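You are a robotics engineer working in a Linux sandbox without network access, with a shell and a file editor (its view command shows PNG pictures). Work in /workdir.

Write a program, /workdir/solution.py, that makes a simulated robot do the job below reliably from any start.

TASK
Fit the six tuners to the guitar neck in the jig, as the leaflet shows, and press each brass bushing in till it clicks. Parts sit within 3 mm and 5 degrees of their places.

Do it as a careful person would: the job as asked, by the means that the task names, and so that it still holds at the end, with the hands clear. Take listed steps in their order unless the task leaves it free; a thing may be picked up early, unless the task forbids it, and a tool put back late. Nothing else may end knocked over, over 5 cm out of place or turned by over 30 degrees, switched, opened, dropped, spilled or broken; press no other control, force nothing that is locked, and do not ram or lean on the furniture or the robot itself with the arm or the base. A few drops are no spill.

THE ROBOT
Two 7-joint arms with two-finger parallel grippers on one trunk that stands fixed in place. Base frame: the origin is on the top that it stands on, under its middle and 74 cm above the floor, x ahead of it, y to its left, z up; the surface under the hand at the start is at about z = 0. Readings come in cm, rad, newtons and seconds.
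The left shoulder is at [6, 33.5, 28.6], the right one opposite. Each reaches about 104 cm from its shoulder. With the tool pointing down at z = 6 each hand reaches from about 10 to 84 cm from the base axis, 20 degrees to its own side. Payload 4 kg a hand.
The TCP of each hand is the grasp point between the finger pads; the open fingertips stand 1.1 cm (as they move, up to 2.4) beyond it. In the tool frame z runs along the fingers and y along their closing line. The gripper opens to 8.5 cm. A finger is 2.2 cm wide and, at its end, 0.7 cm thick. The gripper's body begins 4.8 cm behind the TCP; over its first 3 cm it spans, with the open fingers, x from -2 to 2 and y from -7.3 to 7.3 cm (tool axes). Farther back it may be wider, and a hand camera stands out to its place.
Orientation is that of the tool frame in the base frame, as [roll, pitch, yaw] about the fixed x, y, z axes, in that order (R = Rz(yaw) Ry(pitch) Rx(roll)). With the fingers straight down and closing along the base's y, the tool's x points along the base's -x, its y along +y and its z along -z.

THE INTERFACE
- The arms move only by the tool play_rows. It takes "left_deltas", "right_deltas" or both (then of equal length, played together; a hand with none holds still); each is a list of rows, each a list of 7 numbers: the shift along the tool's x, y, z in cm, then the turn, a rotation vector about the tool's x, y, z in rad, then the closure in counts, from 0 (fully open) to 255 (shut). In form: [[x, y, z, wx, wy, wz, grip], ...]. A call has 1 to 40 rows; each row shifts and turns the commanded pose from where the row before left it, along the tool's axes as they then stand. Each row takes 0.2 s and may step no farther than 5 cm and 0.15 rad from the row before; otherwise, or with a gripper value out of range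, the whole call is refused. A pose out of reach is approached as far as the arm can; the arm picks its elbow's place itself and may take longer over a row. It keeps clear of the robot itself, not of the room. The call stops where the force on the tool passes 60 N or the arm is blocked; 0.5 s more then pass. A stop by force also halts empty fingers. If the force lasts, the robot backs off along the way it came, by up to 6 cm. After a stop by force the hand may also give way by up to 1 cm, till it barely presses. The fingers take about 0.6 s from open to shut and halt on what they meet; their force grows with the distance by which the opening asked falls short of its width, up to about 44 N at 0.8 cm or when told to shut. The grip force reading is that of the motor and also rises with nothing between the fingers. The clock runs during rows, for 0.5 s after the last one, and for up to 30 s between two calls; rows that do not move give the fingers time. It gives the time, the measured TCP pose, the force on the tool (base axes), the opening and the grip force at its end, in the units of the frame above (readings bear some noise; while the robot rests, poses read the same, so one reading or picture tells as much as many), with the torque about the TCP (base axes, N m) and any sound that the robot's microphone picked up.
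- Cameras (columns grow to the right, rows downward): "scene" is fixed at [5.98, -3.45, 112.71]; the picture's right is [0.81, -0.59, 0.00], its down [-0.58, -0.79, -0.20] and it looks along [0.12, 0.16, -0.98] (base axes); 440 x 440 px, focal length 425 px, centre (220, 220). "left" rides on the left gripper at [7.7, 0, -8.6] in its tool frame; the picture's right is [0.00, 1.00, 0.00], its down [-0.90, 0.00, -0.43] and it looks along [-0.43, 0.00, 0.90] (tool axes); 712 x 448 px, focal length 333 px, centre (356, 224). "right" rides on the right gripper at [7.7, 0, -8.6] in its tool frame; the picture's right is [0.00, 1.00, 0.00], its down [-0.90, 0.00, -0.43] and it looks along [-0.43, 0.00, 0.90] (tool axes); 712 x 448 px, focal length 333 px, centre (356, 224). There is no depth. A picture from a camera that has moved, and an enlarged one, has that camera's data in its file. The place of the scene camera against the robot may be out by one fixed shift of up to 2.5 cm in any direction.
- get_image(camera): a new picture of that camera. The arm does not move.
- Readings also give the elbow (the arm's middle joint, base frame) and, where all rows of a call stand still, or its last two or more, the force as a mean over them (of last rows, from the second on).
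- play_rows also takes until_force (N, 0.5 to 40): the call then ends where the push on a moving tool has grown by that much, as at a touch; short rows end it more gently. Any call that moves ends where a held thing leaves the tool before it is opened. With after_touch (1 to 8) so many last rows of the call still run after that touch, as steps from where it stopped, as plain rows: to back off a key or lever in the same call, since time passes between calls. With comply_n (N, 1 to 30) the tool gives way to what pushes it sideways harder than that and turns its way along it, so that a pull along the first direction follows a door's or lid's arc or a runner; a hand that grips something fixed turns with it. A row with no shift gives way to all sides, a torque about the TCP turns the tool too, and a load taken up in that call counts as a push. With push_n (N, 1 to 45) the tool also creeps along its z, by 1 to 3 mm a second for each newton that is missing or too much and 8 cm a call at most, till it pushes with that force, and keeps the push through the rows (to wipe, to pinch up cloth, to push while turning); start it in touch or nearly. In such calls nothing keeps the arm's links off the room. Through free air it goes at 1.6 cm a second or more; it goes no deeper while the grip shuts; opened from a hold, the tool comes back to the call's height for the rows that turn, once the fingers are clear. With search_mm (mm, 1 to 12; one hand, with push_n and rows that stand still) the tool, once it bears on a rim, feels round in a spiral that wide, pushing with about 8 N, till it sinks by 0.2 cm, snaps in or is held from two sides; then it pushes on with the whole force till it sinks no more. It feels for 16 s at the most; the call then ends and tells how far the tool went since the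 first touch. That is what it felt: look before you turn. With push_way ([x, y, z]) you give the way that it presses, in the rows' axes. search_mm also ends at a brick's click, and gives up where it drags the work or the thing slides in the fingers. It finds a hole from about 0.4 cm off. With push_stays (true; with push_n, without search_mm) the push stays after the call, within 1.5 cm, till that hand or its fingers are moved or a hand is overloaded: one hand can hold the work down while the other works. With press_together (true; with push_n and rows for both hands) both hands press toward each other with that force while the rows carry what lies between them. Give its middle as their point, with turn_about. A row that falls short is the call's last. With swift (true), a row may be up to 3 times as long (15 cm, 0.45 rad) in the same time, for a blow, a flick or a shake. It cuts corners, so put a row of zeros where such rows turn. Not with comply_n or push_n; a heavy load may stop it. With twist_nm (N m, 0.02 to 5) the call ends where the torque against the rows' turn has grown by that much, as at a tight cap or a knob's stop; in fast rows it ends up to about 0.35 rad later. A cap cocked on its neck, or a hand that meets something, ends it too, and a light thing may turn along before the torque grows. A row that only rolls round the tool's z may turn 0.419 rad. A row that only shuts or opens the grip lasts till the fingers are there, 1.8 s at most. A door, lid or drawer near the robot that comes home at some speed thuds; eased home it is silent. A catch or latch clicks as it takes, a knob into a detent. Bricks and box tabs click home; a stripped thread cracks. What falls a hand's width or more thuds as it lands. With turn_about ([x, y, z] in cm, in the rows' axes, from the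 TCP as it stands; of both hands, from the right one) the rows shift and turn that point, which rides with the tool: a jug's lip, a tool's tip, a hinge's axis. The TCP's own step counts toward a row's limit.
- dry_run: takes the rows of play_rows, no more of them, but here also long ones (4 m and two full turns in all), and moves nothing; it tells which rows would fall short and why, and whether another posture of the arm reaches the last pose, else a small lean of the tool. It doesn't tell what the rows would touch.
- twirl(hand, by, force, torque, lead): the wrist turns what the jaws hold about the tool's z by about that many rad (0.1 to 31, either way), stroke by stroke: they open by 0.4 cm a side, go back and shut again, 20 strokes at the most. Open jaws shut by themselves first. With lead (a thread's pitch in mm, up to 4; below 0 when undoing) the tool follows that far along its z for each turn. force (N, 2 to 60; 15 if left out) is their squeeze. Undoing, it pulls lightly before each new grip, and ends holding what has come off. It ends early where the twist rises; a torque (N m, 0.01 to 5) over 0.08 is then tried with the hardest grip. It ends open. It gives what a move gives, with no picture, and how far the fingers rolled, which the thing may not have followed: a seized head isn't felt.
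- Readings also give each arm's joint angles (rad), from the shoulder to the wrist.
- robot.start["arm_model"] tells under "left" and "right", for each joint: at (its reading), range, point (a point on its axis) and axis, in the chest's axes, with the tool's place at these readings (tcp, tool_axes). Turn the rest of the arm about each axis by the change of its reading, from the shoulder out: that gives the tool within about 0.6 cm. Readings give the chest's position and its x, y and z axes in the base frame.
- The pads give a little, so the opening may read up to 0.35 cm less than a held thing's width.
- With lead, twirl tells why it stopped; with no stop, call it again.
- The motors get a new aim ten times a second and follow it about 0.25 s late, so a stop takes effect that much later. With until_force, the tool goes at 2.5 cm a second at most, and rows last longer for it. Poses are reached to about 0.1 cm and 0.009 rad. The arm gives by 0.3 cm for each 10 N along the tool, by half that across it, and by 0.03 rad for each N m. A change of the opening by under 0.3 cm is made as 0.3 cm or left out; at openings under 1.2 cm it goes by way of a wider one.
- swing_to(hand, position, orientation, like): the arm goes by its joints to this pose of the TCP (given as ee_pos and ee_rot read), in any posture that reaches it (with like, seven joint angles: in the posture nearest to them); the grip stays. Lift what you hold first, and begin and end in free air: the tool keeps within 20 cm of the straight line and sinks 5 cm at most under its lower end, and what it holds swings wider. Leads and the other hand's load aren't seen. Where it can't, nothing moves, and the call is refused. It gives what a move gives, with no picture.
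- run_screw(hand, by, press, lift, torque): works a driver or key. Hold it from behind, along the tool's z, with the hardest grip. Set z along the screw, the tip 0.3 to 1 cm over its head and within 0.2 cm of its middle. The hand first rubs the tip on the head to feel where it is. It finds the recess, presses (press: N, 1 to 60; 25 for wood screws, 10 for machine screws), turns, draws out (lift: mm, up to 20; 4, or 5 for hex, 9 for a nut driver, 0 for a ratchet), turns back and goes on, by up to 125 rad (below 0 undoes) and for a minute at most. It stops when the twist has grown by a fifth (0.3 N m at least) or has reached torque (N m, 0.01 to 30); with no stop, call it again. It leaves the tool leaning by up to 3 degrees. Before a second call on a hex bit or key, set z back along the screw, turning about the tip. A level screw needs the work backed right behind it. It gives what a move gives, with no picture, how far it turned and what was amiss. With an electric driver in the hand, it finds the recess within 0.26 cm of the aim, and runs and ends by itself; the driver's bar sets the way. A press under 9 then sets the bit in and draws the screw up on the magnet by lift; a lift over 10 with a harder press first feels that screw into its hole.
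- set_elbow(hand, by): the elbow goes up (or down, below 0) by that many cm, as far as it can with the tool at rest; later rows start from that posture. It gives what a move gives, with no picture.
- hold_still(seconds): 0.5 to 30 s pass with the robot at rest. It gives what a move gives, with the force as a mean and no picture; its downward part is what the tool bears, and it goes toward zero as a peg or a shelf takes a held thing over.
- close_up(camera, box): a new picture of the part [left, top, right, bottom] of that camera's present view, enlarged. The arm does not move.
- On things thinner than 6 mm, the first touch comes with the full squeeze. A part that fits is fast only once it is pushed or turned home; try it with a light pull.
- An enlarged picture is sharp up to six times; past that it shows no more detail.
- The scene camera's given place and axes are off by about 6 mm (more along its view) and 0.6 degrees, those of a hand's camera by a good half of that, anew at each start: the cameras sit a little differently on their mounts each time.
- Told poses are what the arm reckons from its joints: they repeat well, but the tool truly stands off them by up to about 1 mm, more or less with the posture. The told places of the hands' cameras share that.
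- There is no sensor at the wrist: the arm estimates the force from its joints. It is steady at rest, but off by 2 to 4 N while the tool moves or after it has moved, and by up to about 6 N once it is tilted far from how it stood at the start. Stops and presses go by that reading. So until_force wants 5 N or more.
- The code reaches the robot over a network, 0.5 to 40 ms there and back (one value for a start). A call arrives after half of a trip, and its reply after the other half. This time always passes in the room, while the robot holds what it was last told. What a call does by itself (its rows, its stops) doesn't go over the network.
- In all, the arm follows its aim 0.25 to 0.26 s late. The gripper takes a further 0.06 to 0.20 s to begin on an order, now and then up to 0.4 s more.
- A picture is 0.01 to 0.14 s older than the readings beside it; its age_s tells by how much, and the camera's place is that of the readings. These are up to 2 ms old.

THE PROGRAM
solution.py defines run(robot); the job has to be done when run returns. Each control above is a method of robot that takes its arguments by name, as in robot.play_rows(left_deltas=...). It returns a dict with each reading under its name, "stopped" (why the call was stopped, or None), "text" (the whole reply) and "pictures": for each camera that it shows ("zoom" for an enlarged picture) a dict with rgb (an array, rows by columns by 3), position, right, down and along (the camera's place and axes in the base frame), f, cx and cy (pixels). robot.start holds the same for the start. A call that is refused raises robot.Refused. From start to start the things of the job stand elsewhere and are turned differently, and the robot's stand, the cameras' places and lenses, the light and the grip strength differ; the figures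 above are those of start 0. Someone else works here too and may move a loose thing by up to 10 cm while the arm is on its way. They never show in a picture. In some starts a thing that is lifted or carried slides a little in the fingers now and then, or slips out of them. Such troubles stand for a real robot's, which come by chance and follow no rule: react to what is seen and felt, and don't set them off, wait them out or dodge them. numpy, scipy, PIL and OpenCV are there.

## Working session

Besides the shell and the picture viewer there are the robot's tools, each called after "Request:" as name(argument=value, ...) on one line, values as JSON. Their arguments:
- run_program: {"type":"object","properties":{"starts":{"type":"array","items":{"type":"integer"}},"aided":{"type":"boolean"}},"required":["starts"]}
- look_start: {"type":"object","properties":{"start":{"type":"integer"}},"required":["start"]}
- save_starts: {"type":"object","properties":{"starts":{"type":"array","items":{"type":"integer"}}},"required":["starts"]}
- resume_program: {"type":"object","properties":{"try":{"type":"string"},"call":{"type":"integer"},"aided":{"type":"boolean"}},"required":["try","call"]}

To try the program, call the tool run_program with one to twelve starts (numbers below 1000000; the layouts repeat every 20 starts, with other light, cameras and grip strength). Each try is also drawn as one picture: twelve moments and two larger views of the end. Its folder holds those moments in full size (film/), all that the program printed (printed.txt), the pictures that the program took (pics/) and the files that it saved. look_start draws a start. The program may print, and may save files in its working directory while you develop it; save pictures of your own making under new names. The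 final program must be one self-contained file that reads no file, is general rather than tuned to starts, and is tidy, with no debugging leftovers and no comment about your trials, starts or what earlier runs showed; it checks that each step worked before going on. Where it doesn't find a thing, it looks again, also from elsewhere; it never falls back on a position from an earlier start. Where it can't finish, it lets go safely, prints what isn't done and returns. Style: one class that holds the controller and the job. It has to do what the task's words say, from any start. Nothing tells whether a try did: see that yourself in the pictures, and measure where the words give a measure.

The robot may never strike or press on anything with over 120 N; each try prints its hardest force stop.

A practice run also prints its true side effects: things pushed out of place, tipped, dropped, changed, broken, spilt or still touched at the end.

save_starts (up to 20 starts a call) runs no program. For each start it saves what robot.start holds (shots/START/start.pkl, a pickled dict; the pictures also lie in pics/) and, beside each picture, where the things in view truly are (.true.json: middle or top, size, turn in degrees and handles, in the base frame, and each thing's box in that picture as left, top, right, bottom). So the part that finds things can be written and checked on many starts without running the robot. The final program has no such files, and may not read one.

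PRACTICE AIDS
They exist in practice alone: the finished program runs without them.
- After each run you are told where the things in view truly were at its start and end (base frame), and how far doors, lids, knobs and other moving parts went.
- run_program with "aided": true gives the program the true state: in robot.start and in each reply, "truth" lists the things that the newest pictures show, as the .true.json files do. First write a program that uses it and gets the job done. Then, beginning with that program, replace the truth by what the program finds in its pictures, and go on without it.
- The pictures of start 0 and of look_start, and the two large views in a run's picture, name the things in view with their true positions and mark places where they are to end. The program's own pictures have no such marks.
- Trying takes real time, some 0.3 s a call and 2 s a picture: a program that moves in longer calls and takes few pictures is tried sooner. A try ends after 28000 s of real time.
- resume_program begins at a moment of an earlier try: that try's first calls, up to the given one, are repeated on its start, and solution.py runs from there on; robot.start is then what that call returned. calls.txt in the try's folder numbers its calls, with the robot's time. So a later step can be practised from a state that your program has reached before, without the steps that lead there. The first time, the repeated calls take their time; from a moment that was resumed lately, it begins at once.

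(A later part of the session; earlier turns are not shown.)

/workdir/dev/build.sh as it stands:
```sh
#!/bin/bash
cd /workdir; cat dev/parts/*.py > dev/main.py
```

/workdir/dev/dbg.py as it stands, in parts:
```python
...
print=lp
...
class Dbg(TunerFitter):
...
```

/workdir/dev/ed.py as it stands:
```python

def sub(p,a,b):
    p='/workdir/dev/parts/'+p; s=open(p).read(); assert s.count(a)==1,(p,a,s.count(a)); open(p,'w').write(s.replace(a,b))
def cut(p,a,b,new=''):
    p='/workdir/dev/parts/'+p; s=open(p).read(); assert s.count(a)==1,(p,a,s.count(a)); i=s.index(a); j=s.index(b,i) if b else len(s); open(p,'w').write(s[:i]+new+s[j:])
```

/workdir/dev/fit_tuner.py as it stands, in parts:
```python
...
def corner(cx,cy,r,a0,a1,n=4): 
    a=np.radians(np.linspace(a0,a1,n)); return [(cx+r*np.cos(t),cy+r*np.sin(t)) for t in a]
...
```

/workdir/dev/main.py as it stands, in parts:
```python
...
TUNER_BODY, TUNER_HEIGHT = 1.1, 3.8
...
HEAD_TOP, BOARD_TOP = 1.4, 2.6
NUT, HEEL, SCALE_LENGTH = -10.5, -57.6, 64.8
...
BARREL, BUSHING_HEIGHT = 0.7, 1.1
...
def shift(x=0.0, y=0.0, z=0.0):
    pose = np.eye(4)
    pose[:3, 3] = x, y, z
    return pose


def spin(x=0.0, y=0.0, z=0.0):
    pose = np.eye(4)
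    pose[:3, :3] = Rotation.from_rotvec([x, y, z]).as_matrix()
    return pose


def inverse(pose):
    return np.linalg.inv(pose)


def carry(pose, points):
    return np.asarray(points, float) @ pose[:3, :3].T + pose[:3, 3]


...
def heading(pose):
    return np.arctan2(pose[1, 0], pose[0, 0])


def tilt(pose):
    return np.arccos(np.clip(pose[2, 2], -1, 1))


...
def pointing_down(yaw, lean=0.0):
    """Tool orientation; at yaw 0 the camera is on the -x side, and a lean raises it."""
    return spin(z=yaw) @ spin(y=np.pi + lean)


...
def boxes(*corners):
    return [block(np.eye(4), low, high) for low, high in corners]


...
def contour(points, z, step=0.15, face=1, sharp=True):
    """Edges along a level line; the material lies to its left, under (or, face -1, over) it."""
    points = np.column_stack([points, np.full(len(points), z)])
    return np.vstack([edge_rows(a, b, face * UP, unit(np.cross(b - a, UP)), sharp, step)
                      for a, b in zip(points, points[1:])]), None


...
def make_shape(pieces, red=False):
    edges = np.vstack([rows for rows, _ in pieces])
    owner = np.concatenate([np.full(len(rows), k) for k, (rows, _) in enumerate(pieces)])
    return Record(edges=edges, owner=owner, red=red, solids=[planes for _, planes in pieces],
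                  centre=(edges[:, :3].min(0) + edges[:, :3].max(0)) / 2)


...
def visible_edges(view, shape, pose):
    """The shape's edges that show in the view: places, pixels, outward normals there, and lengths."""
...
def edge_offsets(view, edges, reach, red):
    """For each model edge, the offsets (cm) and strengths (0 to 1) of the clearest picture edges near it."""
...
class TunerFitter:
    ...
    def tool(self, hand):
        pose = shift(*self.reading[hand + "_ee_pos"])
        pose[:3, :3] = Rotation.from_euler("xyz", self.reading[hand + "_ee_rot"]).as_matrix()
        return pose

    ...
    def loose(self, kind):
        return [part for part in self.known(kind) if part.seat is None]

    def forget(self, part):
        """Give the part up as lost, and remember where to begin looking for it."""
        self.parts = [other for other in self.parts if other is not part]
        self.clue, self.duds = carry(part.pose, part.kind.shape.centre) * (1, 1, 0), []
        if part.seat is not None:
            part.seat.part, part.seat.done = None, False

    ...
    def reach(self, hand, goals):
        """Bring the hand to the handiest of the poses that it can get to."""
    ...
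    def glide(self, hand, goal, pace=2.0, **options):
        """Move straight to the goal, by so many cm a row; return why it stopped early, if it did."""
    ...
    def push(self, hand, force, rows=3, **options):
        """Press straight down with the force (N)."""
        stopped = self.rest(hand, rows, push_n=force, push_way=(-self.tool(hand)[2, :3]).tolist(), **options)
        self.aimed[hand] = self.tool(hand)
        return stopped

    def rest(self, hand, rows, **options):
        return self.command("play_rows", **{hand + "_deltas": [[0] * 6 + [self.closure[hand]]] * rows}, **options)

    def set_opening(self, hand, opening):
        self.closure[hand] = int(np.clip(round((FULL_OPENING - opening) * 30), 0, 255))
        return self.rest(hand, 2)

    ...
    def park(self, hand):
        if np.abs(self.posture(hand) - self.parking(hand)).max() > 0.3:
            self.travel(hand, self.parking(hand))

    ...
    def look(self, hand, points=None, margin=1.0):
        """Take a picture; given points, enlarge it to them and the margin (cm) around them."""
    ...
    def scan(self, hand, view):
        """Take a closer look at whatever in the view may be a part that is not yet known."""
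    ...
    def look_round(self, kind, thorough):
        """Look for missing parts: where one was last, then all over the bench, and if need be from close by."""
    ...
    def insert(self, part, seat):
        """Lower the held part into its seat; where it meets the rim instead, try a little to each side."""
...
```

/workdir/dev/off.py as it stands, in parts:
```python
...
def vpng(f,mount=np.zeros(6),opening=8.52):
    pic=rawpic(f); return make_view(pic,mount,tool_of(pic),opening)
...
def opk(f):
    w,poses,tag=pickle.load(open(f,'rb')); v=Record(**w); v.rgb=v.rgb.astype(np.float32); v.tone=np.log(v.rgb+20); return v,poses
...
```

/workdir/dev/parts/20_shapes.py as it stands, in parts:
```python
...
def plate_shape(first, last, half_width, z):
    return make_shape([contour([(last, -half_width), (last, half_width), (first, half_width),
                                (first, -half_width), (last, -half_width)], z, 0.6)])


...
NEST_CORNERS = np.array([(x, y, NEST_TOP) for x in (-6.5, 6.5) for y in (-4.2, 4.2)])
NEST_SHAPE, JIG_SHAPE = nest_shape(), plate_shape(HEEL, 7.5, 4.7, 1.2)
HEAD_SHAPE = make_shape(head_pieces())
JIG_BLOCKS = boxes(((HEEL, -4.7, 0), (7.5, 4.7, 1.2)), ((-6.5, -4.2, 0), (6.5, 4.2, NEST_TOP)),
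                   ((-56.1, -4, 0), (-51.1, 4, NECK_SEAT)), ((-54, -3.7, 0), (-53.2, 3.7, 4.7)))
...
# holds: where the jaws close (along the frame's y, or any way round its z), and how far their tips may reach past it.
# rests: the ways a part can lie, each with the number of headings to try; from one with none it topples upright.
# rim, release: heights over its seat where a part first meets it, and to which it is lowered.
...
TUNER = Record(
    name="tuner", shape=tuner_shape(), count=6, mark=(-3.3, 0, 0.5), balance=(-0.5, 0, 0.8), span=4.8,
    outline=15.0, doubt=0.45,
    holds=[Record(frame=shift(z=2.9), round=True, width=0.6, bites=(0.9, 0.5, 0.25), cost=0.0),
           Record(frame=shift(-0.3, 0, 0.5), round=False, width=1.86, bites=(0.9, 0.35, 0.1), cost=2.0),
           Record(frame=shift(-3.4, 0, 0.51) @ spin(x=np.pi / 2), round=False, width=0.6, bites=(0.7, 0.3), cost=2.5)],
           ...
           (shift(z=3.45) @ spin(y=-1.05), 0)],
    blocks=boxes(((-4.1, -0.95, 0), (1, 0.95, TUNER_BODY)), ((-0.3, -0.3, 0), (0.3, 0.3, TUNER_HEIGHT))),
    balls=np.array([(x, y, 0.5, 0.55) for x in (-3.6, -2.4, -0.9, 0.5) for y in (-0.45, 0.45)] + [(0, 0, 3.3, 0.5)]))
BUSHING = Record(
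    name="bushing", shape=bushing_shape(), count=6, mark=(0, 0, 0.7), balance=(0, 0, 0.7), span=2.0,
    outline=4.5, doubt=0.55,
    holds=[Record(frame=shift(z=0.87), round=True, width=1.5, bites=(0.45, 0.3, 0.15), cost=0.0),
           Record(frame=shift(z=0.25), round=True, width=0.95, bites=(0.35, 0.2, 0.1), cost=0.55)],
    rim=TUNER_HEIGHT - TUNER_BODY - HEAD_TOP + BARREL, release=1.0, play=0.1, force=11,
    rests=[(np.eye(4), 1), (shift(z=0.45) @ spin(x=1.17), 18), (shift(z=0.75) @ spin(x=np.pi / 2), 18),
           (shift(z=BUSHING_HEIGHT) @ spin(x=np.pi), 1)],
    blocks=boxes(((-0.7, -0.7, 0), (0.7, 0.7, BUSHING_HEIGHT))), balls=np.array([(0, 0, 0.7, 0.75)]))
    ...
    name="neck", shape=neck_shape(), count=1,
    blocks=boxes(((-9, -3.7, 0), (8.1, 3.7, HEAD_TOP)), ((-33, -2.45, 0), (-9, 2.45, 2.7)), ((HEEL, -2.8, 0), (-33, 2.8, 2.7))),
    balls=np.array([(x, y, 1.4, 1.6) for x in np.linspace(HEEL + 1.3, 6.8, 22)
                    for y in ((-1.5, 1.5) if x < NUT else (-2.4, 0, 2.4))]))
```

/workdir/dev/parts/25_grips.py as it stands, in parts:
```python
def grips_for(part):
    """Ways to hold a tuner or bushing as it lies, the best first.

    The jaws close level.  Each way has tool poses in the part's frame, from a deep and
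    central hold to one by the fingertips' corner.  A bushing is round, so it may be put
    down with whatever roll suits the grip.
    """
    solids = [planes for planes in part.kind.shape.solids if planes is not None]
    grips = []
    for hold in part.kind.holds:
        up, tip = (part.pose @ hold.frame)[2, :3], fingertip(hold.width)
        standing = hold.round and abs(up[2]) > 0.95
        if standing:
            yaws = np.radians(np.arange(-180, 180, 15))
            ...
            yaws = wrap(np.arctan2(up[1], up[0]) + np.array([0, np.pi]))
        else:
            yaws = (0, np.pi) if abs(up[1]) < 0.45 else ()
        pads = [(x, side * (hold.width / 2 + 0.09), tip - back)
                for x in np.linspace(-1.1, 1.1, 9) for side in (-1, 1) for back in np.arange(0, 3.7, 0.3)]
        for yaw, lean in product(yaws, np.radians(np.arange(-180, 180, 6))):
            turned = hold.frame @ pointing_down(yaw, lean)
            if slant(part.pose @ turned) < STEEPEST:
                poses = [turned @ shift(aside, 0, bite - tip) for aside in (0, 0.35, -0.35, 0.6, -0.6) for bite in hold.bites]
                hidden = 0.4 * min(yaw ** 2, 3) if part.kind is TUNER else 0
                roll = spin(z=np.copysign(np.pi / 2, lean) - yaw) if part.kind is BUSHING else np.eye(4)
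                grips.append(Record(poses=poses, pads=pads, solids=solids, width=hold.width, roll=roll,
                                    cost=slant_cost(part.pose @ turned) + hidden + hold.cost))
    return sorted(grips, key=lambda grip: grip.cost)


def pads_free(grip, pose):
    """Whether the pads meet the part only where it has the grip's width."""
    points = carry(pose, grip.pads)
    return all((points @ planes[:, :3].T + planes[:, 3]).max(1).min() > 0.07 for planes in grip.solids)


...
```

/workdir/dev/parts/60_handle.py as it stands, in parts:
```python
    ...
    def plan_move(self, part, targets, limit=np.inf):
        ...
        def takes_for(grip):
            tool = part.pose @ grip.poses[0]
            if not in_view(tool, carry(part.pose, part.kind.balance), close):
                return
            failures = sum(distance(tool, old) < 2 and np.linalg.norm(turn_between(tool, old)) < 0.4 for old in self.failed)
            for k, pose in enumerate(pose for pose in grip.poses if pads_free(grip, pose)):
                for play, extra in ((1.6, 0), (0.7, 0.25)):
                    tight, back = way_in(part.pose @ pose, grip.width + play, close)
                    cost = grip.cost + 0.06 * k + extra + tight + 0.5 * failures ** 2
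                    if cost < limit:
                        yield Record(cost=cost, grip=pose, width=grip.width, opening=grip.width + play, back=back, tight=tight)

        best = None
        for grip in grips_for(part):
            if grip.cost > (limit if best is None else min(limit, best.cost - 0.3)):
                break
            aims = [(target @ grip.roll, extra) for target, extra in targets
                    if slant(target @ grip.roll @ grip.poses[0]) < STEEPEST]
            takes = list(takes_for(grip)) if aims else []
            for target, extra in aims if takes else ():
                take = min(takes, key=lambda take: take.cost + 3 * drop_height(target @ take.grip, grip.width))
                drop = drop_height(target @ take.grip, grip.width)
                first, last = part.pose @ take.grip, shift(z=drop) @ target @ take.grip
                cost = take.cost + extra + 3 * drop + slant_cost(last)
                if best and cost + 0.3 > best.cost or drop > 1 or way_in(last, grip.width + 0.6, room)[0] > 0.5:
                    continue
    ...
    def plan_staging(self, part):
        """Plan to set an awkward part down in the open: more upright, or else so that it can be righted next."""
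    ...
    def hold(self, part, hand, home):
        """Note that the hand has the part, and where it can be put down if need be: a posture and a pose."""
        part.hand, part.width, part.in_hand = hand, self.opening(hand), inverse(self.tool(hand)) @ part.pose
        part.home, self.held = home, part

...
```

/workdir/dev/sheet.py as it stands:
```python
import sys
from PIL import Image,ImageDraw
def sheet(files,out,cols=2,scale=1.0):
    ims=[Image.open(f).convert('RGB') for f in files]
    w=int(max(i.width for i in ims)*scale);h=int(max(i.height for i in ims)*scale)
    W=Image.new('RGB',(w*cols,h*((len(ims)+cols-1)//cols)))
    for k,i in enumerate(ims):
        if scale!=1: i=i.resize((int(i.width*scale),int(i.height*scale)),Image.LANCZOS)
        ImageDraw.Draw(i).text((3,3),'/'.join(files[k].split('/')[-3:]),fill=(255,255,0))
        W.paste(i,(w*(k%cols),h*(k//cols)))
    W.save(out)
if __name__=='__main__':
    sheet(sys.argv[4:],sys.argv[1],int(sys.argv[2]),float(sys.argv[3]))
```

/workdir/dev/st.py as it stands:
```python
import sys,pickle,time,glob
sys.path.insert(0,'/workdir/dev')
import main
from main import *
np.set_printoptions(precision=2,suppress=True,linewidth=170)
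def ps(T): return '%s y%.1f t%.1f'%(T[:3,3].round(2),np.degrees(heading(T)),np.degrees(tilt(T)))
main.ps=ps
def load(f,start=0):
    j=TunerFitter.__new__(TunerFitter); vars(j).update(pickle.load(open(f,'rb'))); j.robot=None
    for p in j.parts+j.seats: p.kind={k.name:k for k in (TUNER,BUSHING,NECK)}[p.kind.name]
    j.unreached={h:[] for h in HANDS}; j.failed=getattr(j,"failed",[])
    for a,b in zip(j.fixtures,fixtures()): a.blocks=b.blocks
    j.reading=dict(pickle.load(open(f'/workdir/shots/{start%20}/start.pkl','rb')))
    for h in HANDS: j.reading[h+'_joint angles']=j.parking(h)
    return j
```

```bash
cd /workdir; for s in 5 4 1; do echo == $s; grep -E "DROP|^plan|Setback|examine|set down" runs/035_start$s/log.txt | awk '/DROP/{f=1} f' | cut -c1-118 | head -${N:-48} | grep -v "examine.* 0\.[0-3][0-9]*$" ; done 2>&1 | head -150
```

```text
== 5
  DROP bushing [-5.17  7.13  9.03] y-126.7 t0.3
Setback: the bushing slipped out of the fingers.
  91 examine [ 25.31 -19.     1.1 ] y0.0 t179.9 0.8
plan bushing [ 14.24 -22.44  -0.  ] y0.0 t0.0 left 0.9 [0.   0.   2.83] y-180.0 t0.0 tight 0.0 6.0 t 684
  92 examine [ 14.26 -22.4   -0.  ] y0.0 t0.0 0.79
  DROP bushing [-4.52  7.38  9.79] y-124.0 t0.2
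Setback: the bushing slipped out of the fingers.
  94 examine [ 25.89 -10.77   0.45] y178.8 t67.0 0.81
Setback: there is no way to take the bushing.
  95 examine [ 25.89 -10.78   0.45] y178.6 t67.0 0.82
plan bushing [ 19.58 -28.51  -0.  ] y-0.0 t0.0 left 0.9 [ 0.   -0.    2.83] y120.0 t0.0 tight 0.0 6.0 t 775
  96 examine [ 19.57 -28.44   0.  ] y-0.0 t0.0 0.79
plan bushing [ 29.75 -33.15  -0.  ] y0.0 t0.0 left 0.38 [-0.14  0.14  2.82] y135.0 t6.0 tight 0.0 6.0 t 851
  102 examine [ 29.69 -33.08  -0.  ] y-0.0 t0.0 0.81
plan bushing [ 44.39 -35.45   0.8 ] y-0.0 t0.0 right 0.43 [-0.   -0.    2.83] y30.0 t0.0 tight 0.0 6.0 t 890
  108 examine [ 44.34 -35.35   0.8 ] y-0.0 t0.0 0.82
plan bushing [ 25.31 -19.     1.1 ] y0.0 t179.9 right 8.25 [ 1.11  0.3  -1.75] y-165.0 t150.0 tight 0.0 6.0 t 950
  114 examine [ 25.43 -18.9    1.1 ] y0.0 t180.0 0.65
  set down [ 38.26 -52.22   1.08] y-44.3 t89.9
  116 examine [ 38.62 -52.05   0.65] y-48.6 t75.0 0.78
plan bushing [ 19.39 -11.62   0.45] y-96.7 t67.0 left 3.22 [0.   1.33 2.54] y90.0 t48.0 tight 0.0 6.0 t 998
  117 examine [ 19.28 -11.54   0.45] y-97.0 t67.0 0.84
  set down [ 19.22 -16.09   0.09] y-90.2 t0.1
  119 examine [ 19.17 -16.07  -0.  ] y0.0 t0.0 0.89
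plan bushing [ 19.17 -16.07  -0.  ] y0.0 t0.0 left 0.19 [-0.    0.    2.83] y-30.0 t0.0 tight 0.0 6.0 t 1045
  120 examine [ 19.17 -16.11   0.  ] y0.0 t0.0 0.77
  DROP bushing [-2.66  9.56  8.03] y-130.0 t0.1
Setback: the bushing slipped out of the fingers.
  122 examine [ 25.85 -17.29   1.1 ] y-0.0 t180.0 0.83
plan bushing [ 25.85 -17.29   1.1 ] y-0.0 t180.0 right 9.43 [ 1.    0.58 -1.75] y-150.0 t150.0 tight 0.0 6.0 t 1090
  123 examine [ 25.9  -17.27   1.1 ] y0.0 t180.0 0.65
Setback: the grip on the bushing failed.
plan bushing [ 38.62 -52.05   0.65] y-48.6 t75.0 right 3.16 [-0.04  1.33  2.7 ] y-88.4 t36.0 tight 0.0 6.0 t 1123
  125 examine [ 38.57 -52.14   0.45] y-48.1 t67.0 0.84
  set down [ 38.28 -52.2    0.09] y-91.9 t0.1
  127 examine [ 38.21 -52.2   -0.  ] y0.0 t0.0 0.91
plan bushing [ 38.21 -52.2   -0.  ] y0.0 t0.0 right 0.43 [ 0.   -0.    2.83] y120.0 t0.0 tight 0.0 6.0 t 1161
  128 examine [ 38.2  -52.24  -0.  ] y-0.0 t0.0 0.83
Setback: the bushing slipped out of the fingers.
  130 examine [ 56.51 -51.45   0.45] y-19.5 t67.0 0.87
plan bushing [ 56.51 -51.45   0.45] y-19.5 t67.0 right 2.25 [0.   1.33 2.7 ] y90.0 t36.0 tight 0.0 6.0 t 1194
  131 examine [ 56.5  -51.63   0.45] y-19.8 t67.0 0.79
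  set down [ 48.82 -58.6    0.29] y-45.2 t0.1
  133 examine [ 48.77 -58.59   0.  ] y-0.0 t0.0 0.91
plan bushing [ 48.77 -58.59   0.  ] y-0.0 t0.0 right 0.36 [-0.   -0.    2.83] y30.0 t0.0 tight 0.0 6.0 t 1225
  134 examine [ 48.77 -58.62   0.  ] y-0.0 t0.0 0.81
Setback: there is no way to take the bushing.
  140 examine [ 25.91 -10.78   0.45] y178.7 t67.0 0.8
== 4
  DROP tuner [13.77 -8.67  6.75] y13.6 t0.3
Setback: the tuner slipped out of the fingers.
  48 examine [39.93 34.32  0.  ] y106.8 t0.1 0.83
plan tuner [39.93 34.32  0.  ] y106.8 t0.1 left 0.76 [-0.   0.   4.4] y-15.0 t0.0 tight 0.0 6.0 t 402
  49 examine [39.95 34.32  0.  ] y106.9 t0.1 0.73
Setback: the tuner slipped out of the fingers.
  51 examine [39.98 36.21 -0.  ] y109.2 t0.1 0.81
plan tuner [39.98 36.21 -0.  ] y109.2 t0.1 left 0.76 [-0.   0.   4.4] y-15.0 t0.0 tight 0.0 6.0 t 430
  52 examine [40.   36.22 -0.  ] y109.2 t0.1 0.73
  DROP tuner [-2.46 -3.13  7.84] y83.9 t0.1
Setback: the tuner slipped out of the fingers.
  57 examine [38.74 27.69  0.94] y-48.8 t90.0 0.69
plan tuner [38.74 27.69  0.94] y-48.8 t90.0 left 6.5 [-3.53 -2.13  0.51] y6.0 t90.0 tight 0.0 6.0 t 468
  58 examine [38.8  27.63  0.94] y-48.9 t90.2 0.74
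Setback: the fingers do not get round the tuner.
plan tuner [38.8  27.64  0.95] y-48.8 t90.3 left 6.9 [-3.75 -2.1   0.51] y-0.0 t90.0 tight 0.0 6.0 t 509
  60 examine [38.8  27.63  0.95] y-48.9 t90.4 0.75
Setback: the fingers do not get round the tuner.
plan tuner [42.21 46.52 -0.  ] y14.9 t0.1 left 0.84 [-0.   0.   4.4] y-30.0 t0.0 tight 0.0 6.0 t 531
  62 examine [42.19 46.43 -0.  ] y15.7 t0.1 0.77
  DROP tuner [-2.07 -3.88  7.93] y107.4 t0.2
Setback: the tuner slipped out of the fingers.
  69 examine [38.75 24.66  0.94] y126.2 t89.9 0.72
Setback: there is no way to take the tuner.
  77 examine [38.75 24.5   1.12] y130.5 t93.0 0.42
  78 examine [30.52 25.07  2.64] y0.9 t4.5 0.49
  79 examine [38.71 24.58  0.94] y125.8 t89.9 0.7
plan tuner [34.04 54.83 -0.  ] y-146.1 t0.0 left 0.67 [-0.  -0.   4.4] y15.0 t0.0 tight 0.0 6.0 t 667
  80 examine [34.11 54.7  -0.  ] y-146.3 t0.1 0.71
Setback: there is no way to take the tuner.
== 1
  DROP tuner [-4.02 -2.26  8.01] y89.9 t0.3
Setback: the tuner slipped out of the fingers.
  45 examine [30.93  1.15  0.95] y-37.3 t90.4 0.65
Setback: there is no way to take the tuner.
  47 examine [11.66 20.18  0.  ] y63.8 t0.1 0.7
plan tuner [25.46 22.73  0.  ] y-71.5 t0.1 right 1.35 [-0.04 -0.15  4.39] y75.0 t6.0 tight 0.0 6.0 t 390
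  54 examine [25.59 22.73  0.  ] y-71.6 t0.1 0.8
  DROP tuner [-1.93 -4.62  7.98] y97.0 t0.4
Setback: the tuner slipped out of the fingers.
  63 examine [44.65 -6.99  0.69] y-172.2 t45.8 0.61
  65 examine [30.93  1.2   0.94] y-37.3 t90.1 0.67
plan tuner [11.66 20.18  0.  ] y63.8 t0.1 right 0.97 [-0.15  0.04  4.39] y-15.0 t6.0 tight 0.0 6.0 t 471
  66 examine [11.55 20.24  0.  ] y64.6 t0.2 0.82
plan tuner [44.65 -6.99  0.69] y-172.2 t45.8 right 1.25 [-0.79 -0.39  4.11] y26.3 t36.0 tight 0.0 6.0 t 547
  73 examine [44.56 -6.96  0.69] y-172.3 t45.8 0.79
  DROP tuner [-28.13  -2.17   4.97] y37.6 t30.7
Setback: the tuner slipped out of the fingers.
  81 examine [ 52.61 -19.98   0.95] y121.3 t90.3 0.69
plan tuner [ 52.61 -19.98   0.95] y121.3 t90.3 right 4.95 [-0.    2.1   2.45] y-89.9 t102.0 tight 0.11 6.0 t 600
  82 examine [ 52.63 -19.87   0.94] y121.4 t89.9 0.69
  DROP tuner [-48.67  22.74   6.92] y-43.9 t89.9
Setback: the tuner slipped out of the fingers.
  84 examine [ 46.1 -51.7  -0. ] y99.6 t0.0 0.74
plan tuner [ 46.1 -51.7  -0. ] y99.6 t0.0 right 0.58 [-0.  -0.   4.4] y15.0 t0.0 tight 0.0 6.0 t 643
  85 examine [ 46.09 -51.69  -0.  ] y99.8 t0.1 0.75
```

```bash
cd /workdir; python3 dev/sheet.py /tmp/a.png 3 0.6 runs/035_start5/o094.jpg runs/035_start5/o140.jpg runs/035_start4/o057.jpg runs/035_start4/o059.jpg runs/035_start4/o069.jpg runs/035_start4/o079.jpg runs/035_start1/o045.jpg runs/035_start1/o065.jpg runs/035_start5/o123.jpg; grep -A12 "  57 examine" runs/035_start4/log.txt | cut -c1-200; grep -A8 " 123 examine" runs/035_start5/log.txt | cut -c1-200
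```

```text
  57 examine [38.74 27.69  0.94] y-48.8 t90.0 0.69
  state t0468 t 468.3
plan tuner [38.74 27.69  0.94] y-48.8 t90.0 left 6.5 [-3.53 -2.13  0.51] y6.0 t90.0 tight 0.0 6.0 t 468
  58 examine [38.8  27.63  0.94] y-48.9 t90.2 0.74
  59 near [38.8  27.64  0.95] y-48.8 t90.3 0.72
Setback: the fingers do not get round the tuner.
     at 507.1
  state t0508 t 508.9
plan tuner [38.8  27.64  0.95] y-48.8 t90.3 left 6.9 [-3.75 -2.1   0.51] y-0.0 t90.0 tight 0.0 6.0 t 509
  60 examine [38.8  27.63  0.95] y-48.9 t90.4 0.75
  61 near [38.8  27.62  0.95] y-48.8 t90.5 0.69
Setback: the fingers do not get round the tuner.
     at 529.2
  123 examine [ 25.9  -17.27   1.1 ] y0.0 t180.0 0.65
  124 near [ 25.92 -17.27   1.1 ] y0.0 t179.9 0.65
   >> play_rows ['stopped in row 2 (right hand): the held thing left the tool; the commanded pose is now the measured one']
  grip 0.0 [ 0.05  0.01 -0.14] y0.2 t0.2
Setback: the grip on the bushing failed.
     at 1121.2
  state t1123 t 1123.1
plan bushing [ 38.62 -52.05   0.65] y-48.6 t75.0 right 3.16 [-0.04  1.33  2.7 ] y-88.4 t36.0 tight 0.0 6.0 t 1123
  125 examine [ 38.57 -52.14   0.45] y-48.1 t67.0 0.84
```

View /tmp/a.png

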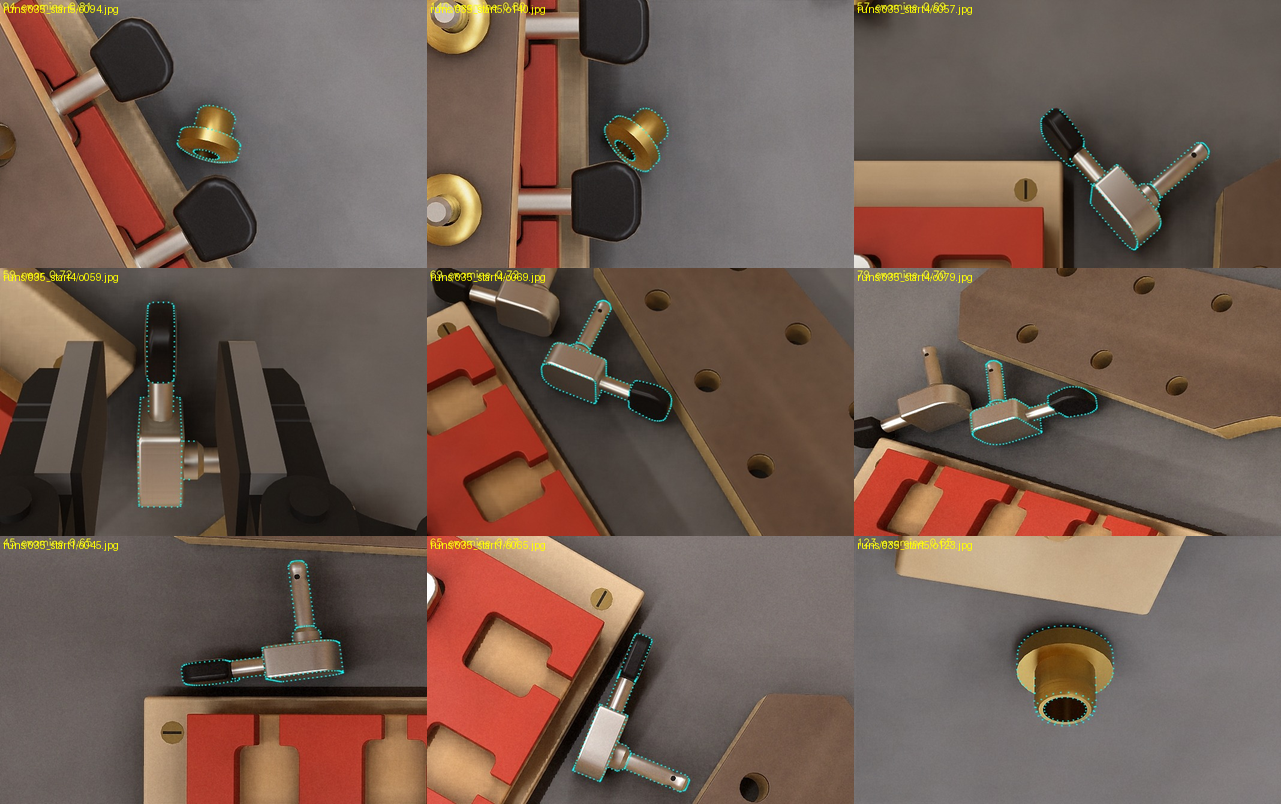

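```bash
cd /workdir; python3 dev/sheet.py /tmp/a.png 2 0.9 runs/035_start5/o124.jpg runs/035_start5/o115.jpg; grep -A6 " 114 examine" runs/035_start5/log.txt | cut -c1-200; grep -h -B5 "grip on the\|sits badly" runs/03[0-5]*/log.txt | grep -E "^plan|grip|held" | cut -c1-150
cat > /tmp/t.py <<'E'
from st import *
import off
for r,s,n in (('035_start4',4,57),('035_start1',1,45),('035_start1',1,65),('035_start4',4,69)):
    j=load(sorted(glob.glob(f'runs/{r}/*.state'))[3],s); v,_=off.opk(f'runs/{r}/o{n:03d}.pk'); out=[]
    for e in np.arange(7.2,8.7,.1):
        sh=make_shape([contour([(e,-4.5),(e,4.5)],1.2,0.1)]); E=visible_edges(v,sh,j.jig)
        o,st=edge_offsets(v,E,.05,False); out.append('%.1f:%.2f'%(e,(st*np.exp(-(o/.05)**2)).max(1).mean()))
    print(' '.join(out))
E
dev/pd /tmp/t.py
```

```text
  114 examine [ 25.43 -18.9    1.1 ] y0.0 t180.0 0.65
  115 near [ 25.44 -18.91   1.1 ] y0.0 t180.0 0.63
  grip 0.88 [-0.05 -0.   -0.03] y-0.1 t0.3
  set down [ 38.26 -52.22   1.08] y-44.3 t89.9
  116 examine [ 38.62 -52.05   0.65] y-48.6 t75.0 0.78
  state t0997 t 997.9
plan bushing [ 19.39 -11.62   0.45] y-96.7 t67.0 left 3.22 [0.   1.33 2.54] y90.0 t48.0 tight 0.0 6.0 t 998
plan bushing [14.54 -8.17  1.1 ] y0.0 t180.0 left 19.23 [ 0.    0.   -1.39] y0.0 t180.0 tight 0.0 6.0 t 767
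  grip 0.0 [-0.02 -0.01 -0.03] y0.0 t0.3
Setback: the grip on the bushing failed.
plan bushing [60.66 -8.43 -0.  ] y0.0 t0.0 right 0.26 [0.   0.   2.83] y-180.0 t0.0 tight 0.0 6.0 t 2262
  grip 0.0 [ 0.04 -0.    0.04] y0.1 t0.2
Setback: the grip on the bushing failed.
plan bushing [ 31.59 -29.99  -0.  ] y-0.0 t0.0 left 0.3 [-0.    0.    2.83] y-30.0 t0.0 tight 0.0 6.0 t 753
  grip 0.0 [0.02 0.01 0.01] y-0.1 t0.2
Setback: the grip on the bushing failed.
plan bushing [ 45.24 -40.78  -0.  ] y-0.0 t0.0 right 0.32 [-0.   -0.    2.83] y90.0 t0.0 tight 0.0 6.0 t 615
  grip 1.48 [-0.04 -0.02 -0.  ] y0.0 t0.2
   held [-0.36 -0.14 -0.01] y0.0 t0.1 0.36 0.38
plan bushing [ 25.85 -17.29   1.1 ] y-0.0 t180.0 right 9.43 [ 1.    0.58 -1.75] y-150.0 t150.0 tight 0.0 6.0 t 1090
   >> play_rows ['stopped in row 2 (right hand): the held thing left the tool; the commanded pose is now the measured one']
  grip 0.0 [ 0.05  0.01 -0.14] y0.2 t0.2
Setback: the grip on the bushing failed.
7.2:0.04 7.3:0.11 7.4:0.07 7.5:0.03 7.6:0.06 7.7:0.05 7.8:0.04 7.9:0.04 8.0:0.08 8.1:0.02 8.2:0.01 8.3:0.02 8.4:0.01 8.5:0.05 8.6:0.91
7.2:0.17 7.3:0.10 7.4:0.12 7.5:0.16 7.6:0.08 7.7:0.13 7.8:0.18 7.9:0.06 8.0:0.05 8.1:0.05 8.2:0.03 8.3:0.04 8.4:0.98 8.5:0.04 8.6:0.14
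7.2:0.13 7.3:0.09 7.4:0.08 7.5:0.11 7.6:0.09 7.7:0.09 7.8:0.12 7.9:0.09 8.0:0.04 8.1:0.03 8.2:0.03 8.3:0.05 8.4:0.34 8.5:0.40 8.6:0.09
7.2:0.03 7.3:0.02 7.4:0.01 7.5:0.78 7.6:0.21 7.7:0.07 7.8:0.12 7.9:0.09 8.0:0.21 8.1:0.26 8.2:0.02 8.3:0.01 8.4:0.03 8.5:0.01 8.6:0.38
```

View /tmp/a.png

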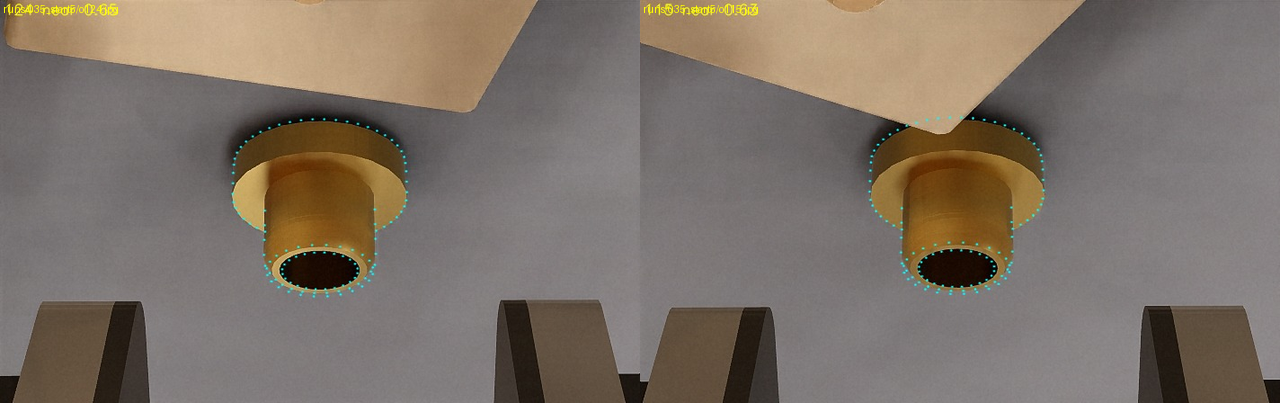

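```bash
cd /workdir; grep -l "grip on the" runs/0[23]*/log.txt; for f in $(grep -l "grip on the" runs/03[0-4]*/log.txt); do echo == $f; grep -B5 -A7 "grip on the" $f | grep -v state | cut -c1-140; done | head -90; grep -h "  grip" runs/03[2-5]*/log.txt | awk '{print $2}' | sort -n | uniq -c | awk '{printf "%s:%s ",$2,$1}'
```

```text
runs/031_start0/log.txt
runs/032_start3/log.txt
runs/032_start6/log.txt
runs/035_start5/log.txt
== runs/031_start0/log.txt
plan bushing [14.54 -8.17  1.1 ] y0.0 t180.0 left 19.23 [ 0.    0.   -1.39] y0.0 t180.0 tight 0.0 6.0 t 767
  107 examine [14.55 -8.18  1.1 ] y0.0 t180.0 0.75
  108 near [14.54 -8.18  1.1 ] y0.0 t179.9 0.4
  grip 0.0 [-0.02 -0.01 -0.03] y0.0 t0.3
Setback: the grip on the bushing failed.
     at 797.6
plan bushing [14.54 -8.18  1.1 ] y0.0 t179.9 left 19.05 [ 0.    0.   -1.39] y0.0 t180.0 tight 0.0 6.0 t 800
  109 examine [13.64 -8.76  0.45] y95.8 t67.0 0.03
Setback: the bushing is not where it was.
     at 820.4
== runs/032_start3/log.txt
plan bushing [60.66 -8.43 -0.  ] y0.0 t0.0 right 0.26 [0.   0.   2.83] y-180.0 t0.0 tight 0.0 6.0 t 2262
  207 examine [60.8 -8.3 -0. ] y-0.0 t0.0 0.82
  208 near [60.8 -8.3 -0. ] y-0.0 t0.0 0.42
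  grip 0.0 [ 0.04 -0.    0.04] y0.1 t0.2
Setback: the grip on the bushing failed.
     at 2274.2
plan bushing [60.8 -8.3 -0. ] y-0.0 t0.0 right 0.21 [0.   0.   2.83] y-180.0 t0.0 tight 0.0 6.0 t 2276
  209 examine [60.83 -7.99  0.75] y127.1 t90.0 0.06
Setback: the bushing is not where it was.
     at 2278.0
== runs/032_start6/log.txt
plan bushing [ 31.59 -29.99  -0.  ] y-0.0 t0.0 left 0.3 [-0.    0.    2.83] y-30.0 t0.0 tight 0.0 6.0 t 753
  101 examine [ 31.6 -29.9   0. ] y-0.0 t0.0 0.79
  102 near [ 31.6 -29.9   0. ] y-0.0 t0.0 0.39
  grip 0.0 [0.02 0.01 0.01] y-0.1 t0.2
Setback: the grip on the bushing failed.
     at 766.2
plan bushing [ 31.6 -29.9   0. ] y-0.0 t0.0 left 0.3 [-0.    0.    2.83] y-30.0 t0.0 tight 0.0 6.0 t 768
  103 examine [ 32.24 -30.44   0.45] y159.0 t67.0 0.03
Setback: the bushing is not where it was.
     at 772.1
0.0:3 0.55:18 0.56:25 0.57:34 0.59:12 0.6:41 0.61:22 0.87:1 0.88:2 0.91:1 1.35:2 1.36:5 1.37:2 1.39:2 1.4:29 1.41:15 1.43:2 1.44:5 1.47:3 1.48:58 4.75:6 4.76:9 4.77:2 
```

```bash
cd /workdir; cat > /tmp/t.py <<'E'
from st import *
import off,re
# heel end and width of the board, from the 'jig' views
for s in (9,10,12,13,14,15):
    d=f'runs/033_start{s}'; n=[int(l.split()[0]) for l in open(d+'/log.txt') if re.match(r'\s+\d+ jig ',l)][0]
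    v,(nest,board)=off.opk(d+'/o%03d.pk'%n); res=[]
    for name,rng,line in (('end',np.arange(7.8,9.2,.05),lambda e:[(e,-4.5),(e,4.5)]),('side+',np.arange(4.3,5.2,.05),lambda e:[(-8,e),(-20,e)]),('side-',np.arange(4.3,5.2,.05),lambda e:[(-20,-e),(-8,-e)])):
        sc=[]
        for e in rng:
            E=visible_edges(v,make_shape([contour(line(e),1.2,0.1)]),board)
            if len(E.points)<8: sc.append(0); continue
            o,st=edge_offsets(v,E,.08,False); sc.append((st*np.exp(-(o/.05)**2)).max(1).mean())
        res.append('%s %.2f (%.2f)'%(name,rng[np.argmax(sc)],max(sc)))
    print(s,res)
for s in (0,2,4,6,8):
    j=load(sorted(glob.glob(f'runs/03[1-5]_start{s}/*.state'))[-1],s); d=sorted(glob.glob(f'runs/03[1-5]_start{s}'))[-1]
    for f in sorted(glob.glob(d+'/pics/*_right.png'))[1:3]:
        v=off.vpng(f,j.mount['right']); rng=np.arange(-60.5,-56,.1); sc=[]
        for e in rng:
            E=visible_edges(v,make_shape([contour([(e,4.5),(e,-4.5)],1.2,0.1)]),j.jig)
            if len(E.points)<8: sc.append(0); continue
            o,st=edge_offsets(v,E,.15,False); sc.append((st*np.exp(-(o/.1)**2)).max(1).mean())
        print(s,f[-13:],'heel %.1f (%.2f)'%(rng[np.argmax(sc)],max(sc)))
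E
dev/pd /tmp/t.py; grep -n "DROP" -A3 runs/035_start1/log.txt | head -8; ls runs/035_start1/*.state | head -12 | tr '\n' ' '; awk '$2>355 && $2<395' runs/035_start1/calls.txt | tr '\n' ';'; tail -5 runs/035_start5/calls.txt; ls runs/035_start5/*.state | tail -2
```

```text
9 ['end 8.55 (0.98)', 'side+ 4.75 (0.96)', 'side- 4.75 (0.93)']
10 ['end 8.35 (0.97)', 'side+ 4.75 (0.93)', 'side- 4.75 (0.86)']
12 ['end 8.50 (0.98)', 'side+ 4.75 (0.85)', 'side- 4.75 (0.91)']
13 ['end 8.45 (0.93)', 'side+ 4.75 (0.95)', 'side- 4.75 (0.97)']
14 ['end 8.50 (0.91)', 'side+ 4.75 (0.97)', 'side- 4.75 (0.98)']
15 ['end 8.50 (0.93)', 'side+ 4.75 (0.84)', 'side- 4.75 (0.94)']
0 054_right.png heel -57.6 (0.90)
0 070_right.png heel -57.6 (0.86)
90:  DROP tuner [-4.02 -2.26  8.01] y89.9 t0.3
91-Setback: the tuner slipped out of the fingers.
92-     at 328.9
93-  state t0330 t 330.0
--
114:  DROP tuner [-1.93 -4.62  7.98] y97.0 t0.4
115-Setback: the tuner slipped out of the fingers.
116-     at 464.3
runs/035_start1/t0135.state runs/035_start1/t0183.state runs/035_start1/t0231.state runs/035_start1/t0286.state runs/035_start1/t0330.state runs/035_start1/t0334.state runs/035_start1/t0390.state runs/035_start1/t0465.state runs/035_start1/t0471.state runs/035_start1/t0547.state runs/035_start1/t0569.state runs/035_start1/t0600.state 166 372.5 s swing_to;167 375.4 s swing_to;168 380.0 s swing_to;169 384.4 s swing_to;170 387.3 s swing_to;171 389.0 s swing_to;172 390.5 s play_rows;173 390.5 s get_image;174 390.6 s close_up;175 392.4 s close_up;696 1465.1 s close_up
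697 1474.6 s swing_to
698 1474.7 s get_image
699 1474.7 s close_up
700 1478.6 s swing_to
runs/035_start5/t1465.state
runs/035_start5/t1478.stateTraceback (most recent call last):
  File "/tmp/t.py", line 16, in <module>
    j=load(sorted(glob.glob(f'runs/03[1-5]_start{s}/*.state'))[-1],s); d=sorted(glob.glob(f'runs/03[1-5]_start{s}'))[-1]
           ~~~~~~~~~~~~~~~~~~~~~~~~~~~~~~~~~~~~~~~~~~~~~~~~~~~^^^^
IndexError: list index out of range
```

```bash
cd /workdir; cat > /tmp/e.py <<'E'
from ed import *
sub('20_shapes.py','plate_shape(HEEL, 7.5, 4.7, 1.2)','plate_shape(HEEL, 8.5, 4.75, 1.2)')
sub('20_shapes.py','((HEEL, -4.7, 0), (7.5, 4.7, 1.2))','((HEEL, -4.75, 0), (8.5, 4.75, 1.2))')
sub('20_shapes.py','''    blocks=boxes(((-4.1, -0.95, 0), (1, 0.95, TUNER_BODY)), ((-0.3, -0.3, 0), (0.3, 0.3, TUNER_HEIGHT))),
''','''    blocks=boxes(((-1.3, -0.93, 0), (1, 0.93, TUNER_BODY)), ((-4.1, -0.9, 0.2), (-2.55, 0.9, 0.82)),
                 ((-2.55, -0.3, 0.2), (-1.3, 0.3, 0.82)), ((-0.3, -0.3, 0), (0.3, 0.3, TUNER_HEIGHT))),
''')
sub('20_shapes.py','''    blocks=boxes(((-9, -3.7, 0), (8.1, 3.7, HEAD_TOP)), ((-33, -2.45, 0), (-9, 2.45, 2.7)), ((HEEL, -2.8, 0), (-33, 2.8, 2.7))),
''','''    blocks=boxes(((-8.3, -3.7, 0), (-2, 3.7, HEAD_TOP)), ((-2, -3.48, 0), (3, 3.48, HEAD_TOP)),
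                 ((3, -3.25, 0), (7, 3.25, HEAD_TOP)), ((7, -1.9, 0), (8.15, 3.05, HEAD_TOP)),
                 ((-33, -2.45, 0), (-8.3, 2.45, 2.7)), ((HEEL, -2.8, 0), (-33, 2.8, 2.7))),
''')
sub('20_shapes.py','''bites=(0.35, 0.2, 0.1), cost=0.55)''','''bites=(0.35, 0.2), cost=0.55)''')
sub('20_shapes.py','''           (shift(z=BUSHING_HEIGHT) @ spin(x=np.pi), 1)],''','''           (shift(z=BUSHING_HEIGHT) @ spin(x=np.pi), 1), (shift(z=0.95) @ spin(x=1.78), 0)],''')
sub('20_shapes.py','''from one with none it topples upright.''','''from one with none it topples on.''')
sub('25_grips.py','''                poses = [turned @ shift(aside, 0, bite - tip) for aside in (0, 0.35, -0.35, 0.6, -0.6) for bite in hold.bites]
''','''                poses = [(turned @ shift(aside, 0, bite - tip), 0.8 * abs(aside) + 0.12 * k ** 2)
                         for aside in (0, 0.35, -0.35, 0.6, -0.6) for k, bite in enumerate(hold.bites)]
''')
sub('25_grips.py','''Record(poses=poses, pads''','''Record(best=poses[0][0], poses=poses, pads''')
sub('25_grips.py','''    The jaws close level.  Each way has tool poses in the part's frame, from a deep and
    central hold to one by the fingertips' corner.  A bushing is round, so it may be put
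    down with whatever roll suits the grip.''','''    The jaws close level.  Each way has tool poses in the part's frame with their costs, from
    a deep and central hold to one by the fingertips' corner.  A bushing is round, so it may
    be put down with whatever roll suits the grip.''')
sub('60_handle.py','tool = part.pose @ grip.poses[0]','tool = part.pose @ grip.best')
sub('60_handle.py','target @ grip.roll @ grip.poses[0]','target @ grip.roll @ grip.best')
sub('60_handle.py','''            for k, pose in enumerate(pose for pose in grip.poses if pads_free(grip, pose)):
                for play, extra in ((1.6, 0), (0.7, 0.25)):
''','''            for pose, shallow in grip.poses:
                for play, extra in ((1.6, 0), (0.7, 0.25)) if pads_free(grip, pose) else ():
''')
sub('60_handle.py','grip.cost + 0.06 * k + extra','grip.cost + shallow + extra')
E
dev/pd /tmp/e.py; sh dev/build.sh; cat > /tmp/t.py <<'E'
from st import *
for f,s in (('035_start1/t0334',1),('035_start4/t0468',4),('035_start4/t0508',4),(sorted(glob.glob('runs/035_start4/t06*.state'))[0][5:-6],4),('035_start5/t1465',5),('035_start5/t1090',5)):
    j=load(f'runs/{f}.state',s); j.failed=[]
    for part in j.loose(TUNER)+j.loose(BUSHING):
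        if tilt(part.pose)>.6:
            t=time.time(); plan=j.plan_staging(part)
            print(f,part.kind.name,ps(inverse(j.jig)@part.pose),'->',plan and '%s c%.1f %s tight %.2f to t%.0f'%(plan.hand,plan.cost,ps(plan.grip@spin(y=np.pi)),plan.tight,np.degrees(tilt(plan.target))),'%.0fs'%(time.time()-t))
E
dev/pd /tmp/t.py
```

```text
035_start4/t0468 tuner [ 6.68 -6.57  0.94] y-138.7 t90.0 -> None 18s
035_start4/t0468 bushing [-27.82   7.18   1.1 ] y-90.0 t179.9 -> right c8.1 [ 1.25  0.   -1.66] y180.0 t162.0 tight 0.00 to t102 22s
035_start4/t0508 tuner [ 6.63 -6.64  0.95] y-138.8 t90.3 -> None 18s
035_start4/t0508 bushing [-27.82   7.18   1.1 ] y-90.0 t179.9 -> right c8.1 [ 1.25  0.   -1.66] y180.0 t162.0 tight 0.00 to t102 22s
035_start4/t0667 tuner [ 6.61 -6.63  0.95] y-138.8 t90.5 -> None 18s
035_start4/t0667 tuner [ 3.56 -6.54  0.94] y35.9 t89.9 -> None 17s
035_start4/t0667 bushing [-27.82   7.18   1.1 ] y-90.0 t179.9 -> right c8.1 [ 1.25  0.   -1.66] y180.0 t162.0 tight 0.00 to t102 23s
035_start5/t1090 bushing [-1.91  6.52  0.45] y43.8 t67.0 -> None 12s
035_start5/t1090 bushing [-40.14  26.62   0.65] y176.5 t75.0 -> right c3.4 [-0.04  1.33  2.7 ] y-88.4 t36.0 tight 0.00 to t0 2s
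035_start5/t1090 bushing [-6.5  11.14  1.1 ] y-134.9 t180.0 -> right c8.4 [ 0.32 -1.21 -1.66] y105.0 t162.0 tight 0.00 to t102 26s
```

```bash
cd /workdir; tail -3 runs/035_start1/calls.txt; ls runs/035_start1/*.state | tail -2; cat > solution.py <<'E'
import sys
sys.path.insert(0,'/workdir/dev')
from dbg import *
def run(robot):
    j=Dbg.load(robot,sorted(glob.glob('/workdir/runs/035_start1/*.state'))[-1]); j.verbose=False
    j.clue=np.array([30.8,3.6,0]); j.parts=[p for p in j.parts if p.kind is not TUNER or p.seat is not None]
    j.look_round(TUNER,False); part=j.loose(TUNER)[0]; hand='right'
    for d in (4,4):
        top=carry(part.pose,(-0.3,0,0.5)); top[2]=1.86
        j.park('left'); j.set_opening(hand,0)
        j.reach(hand,[shift(*top+(0,0,8.4))@pointing_down(heading(j.jig)+k*np.pi) for k in range(2)])
        j.glide(hand,shift(z=-5.3)@j.aimed[hand]); j.rest(hand,2); f0=np.array(j.reading[hand+'_contact_force'])
        print('!',j.glide(hand,shift(z=-1.5)@j.aimed[hand],0.15,until_force=6)); j.rest(hand,2)
        print('! tip',j.tool(hand)[2,3]-2.41,j.reading[hand+'_contact_force']-f0)
        print('!',j.glide(hand,shift(*j.jig[:3,0]*d)@j.aimed[hand],0.4),j.reading[hand+'_contact_force']-f0)
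        j.glide(hand,shift(z=6)@j.aimed[hand]); j.set_opening(hand,5); was=part.pose
        j.forget(part); j.scan(hand,j.look(hand)); part=j.loose(TUNER)[0]
        print('!',ps(inverse(j.jig)@was),'->',ps(inverse(j.jig)@part.pose))
E
```

```text
404 1163.4 s swing_to
405 1166.4 s swing_to
406 1168.0 s swing_to
runs/035_start1/t1113.state
runs/035_start1/t1168.state
```

Request:
resume_program(try="035_start1", call=406)

```text
start 1: the program crashed; ended at 1254 s after 27 calls; force stops 0; side effects: none; picture: runs/036_start1/film.png
truly, at the start (base frame, cm): fretted guitar neck middle [55.4, -12.7, 1.4], turned -45.0 degrees; tuner middle [10.9, 18.9, 1.9], turned -26.0 degrees; tuner middle [18.0, -17.1, 1.9], turned 71.0 degrees; tuner middle [23.3, 6.5, 1.9], turned 145.0 degrees; tuner middle [16.8, 10.7, 1.9], turned 9.0 degrees; tuner middle [26.4, 15.4, 1.9], turned -164.0 degrees; tuner middle [25.1, 24.2, 1.9], turned -162.0 degrees; brass bushing middle [42.8, 9.2, 0.6], turned -118.0 degrees; brass bushing middle [47.4, -14.3, 0.6], turned 108.0 degrees; brass bushing middle [24.4, -18.0, 0.6], turned 64.0 degrees; brass bushing middle [32.5, -30.4, 0.6], turned -78.0 degrees; brass bushing middle [36.6, -39.0, 0.6], turned 171.0 degrees; brass bushing middle [50.0, -39.0, 0.6], turned 38.0 degrees; leaflet middle [65.5, 6.0, 13.3], turned -45.0 degrees; nut blanks carton middle [37.6, 33.4, 4.2], turned -48.0 degrees
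truly, at the end (base frame, cm): fretted guitar neck middle [55.4, -12.6, 1.4], turned -45.0 degrees; tuner middle [34.6, -4.9, 3.9], turned 135.0 degrees; tuner middle [29.3, -10.3, 3.9], turned -45.0 degrees; tuner middle [26.6, -7.3, 3.9], turned -45.0 degrees; tuner middle [30.8, 3.6, 1.0], turned 106.0 degrees; tuner middle [23.9, -4.4, 3.9], turned -45.0 degrees; tuner middle [31.7, -2.3, 3.9], turned 135.0 degrees; brass bushing middle [42.8, 9.2, 0.6], turned -118.0 degrees; brass bushing middle [47.4, -14.3, 0.6], turned 108.0 degrees; brass bushing middle [24.4, -18.0, 0.6], turned 64.0 degrees; brass bushing middle [32.5, -30.4, 0.6], turned -78.0 degrees; brass bushing middle [36.6, -39.0, 0.6], turned 171.0 degrees; brass bushing middle [50.0, -39.0, 0.6], turned 38.0 degrees; nut blanks carton middle [37.6, 33.4, 4.2], turned -48.0 degrees; leaflet middle [65.5, 6.0, 13.3], turned -45.0 degrees; fret wire carton middle [24.9, 46.1, 4.2], turned -43.0 degrees
! stopped in row 8 (right hand): the force on the tool changed by as much as was asked; the commanded pose now lies on the row's line, as far along as the tool got
! tip 1.88 [ 0.  -0.5  0.1]
! None [ 0.3  0.  -0.4]
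Traceback (most recent call last):
  File "solution.py", line 17, in run
    j.forget(part); j.scan(hand,j.look(hand)); part=j.loose(TUNER)[0]
                                                    ~~~~~~~~~~~~~~^^^
IndexError: list index out of range
```

```bash
cd /workdir; python3 - <<'E'
s=open('solution.py').read()
s=s.replace("""        print('!',j.glide(hand,shift(*j.jig[:3,0]*d)@j.aimed[hand],0.4),j.reading[hand+'_contact_force']-f0)""",
"""        j.push(hand,8); print('! tip',j.tool(hand)[2,3]-2.41,j.reading[hand+'_contact_force']-f0)
        print('!',j.glide(hand,shift(*j.jig[:3,0]*d)@j.aimed[hand],0.4,push_n=8),j.reading[hand+'_contact_force']-f0,j.tool(hand)[2,3]-2.41)""")
s=s.replace("j.scan(hand,j.look(hand));","j.look_round(TUNER,False);")
open('solution.py','w').write(s)
E
```

```text
(no output)
```

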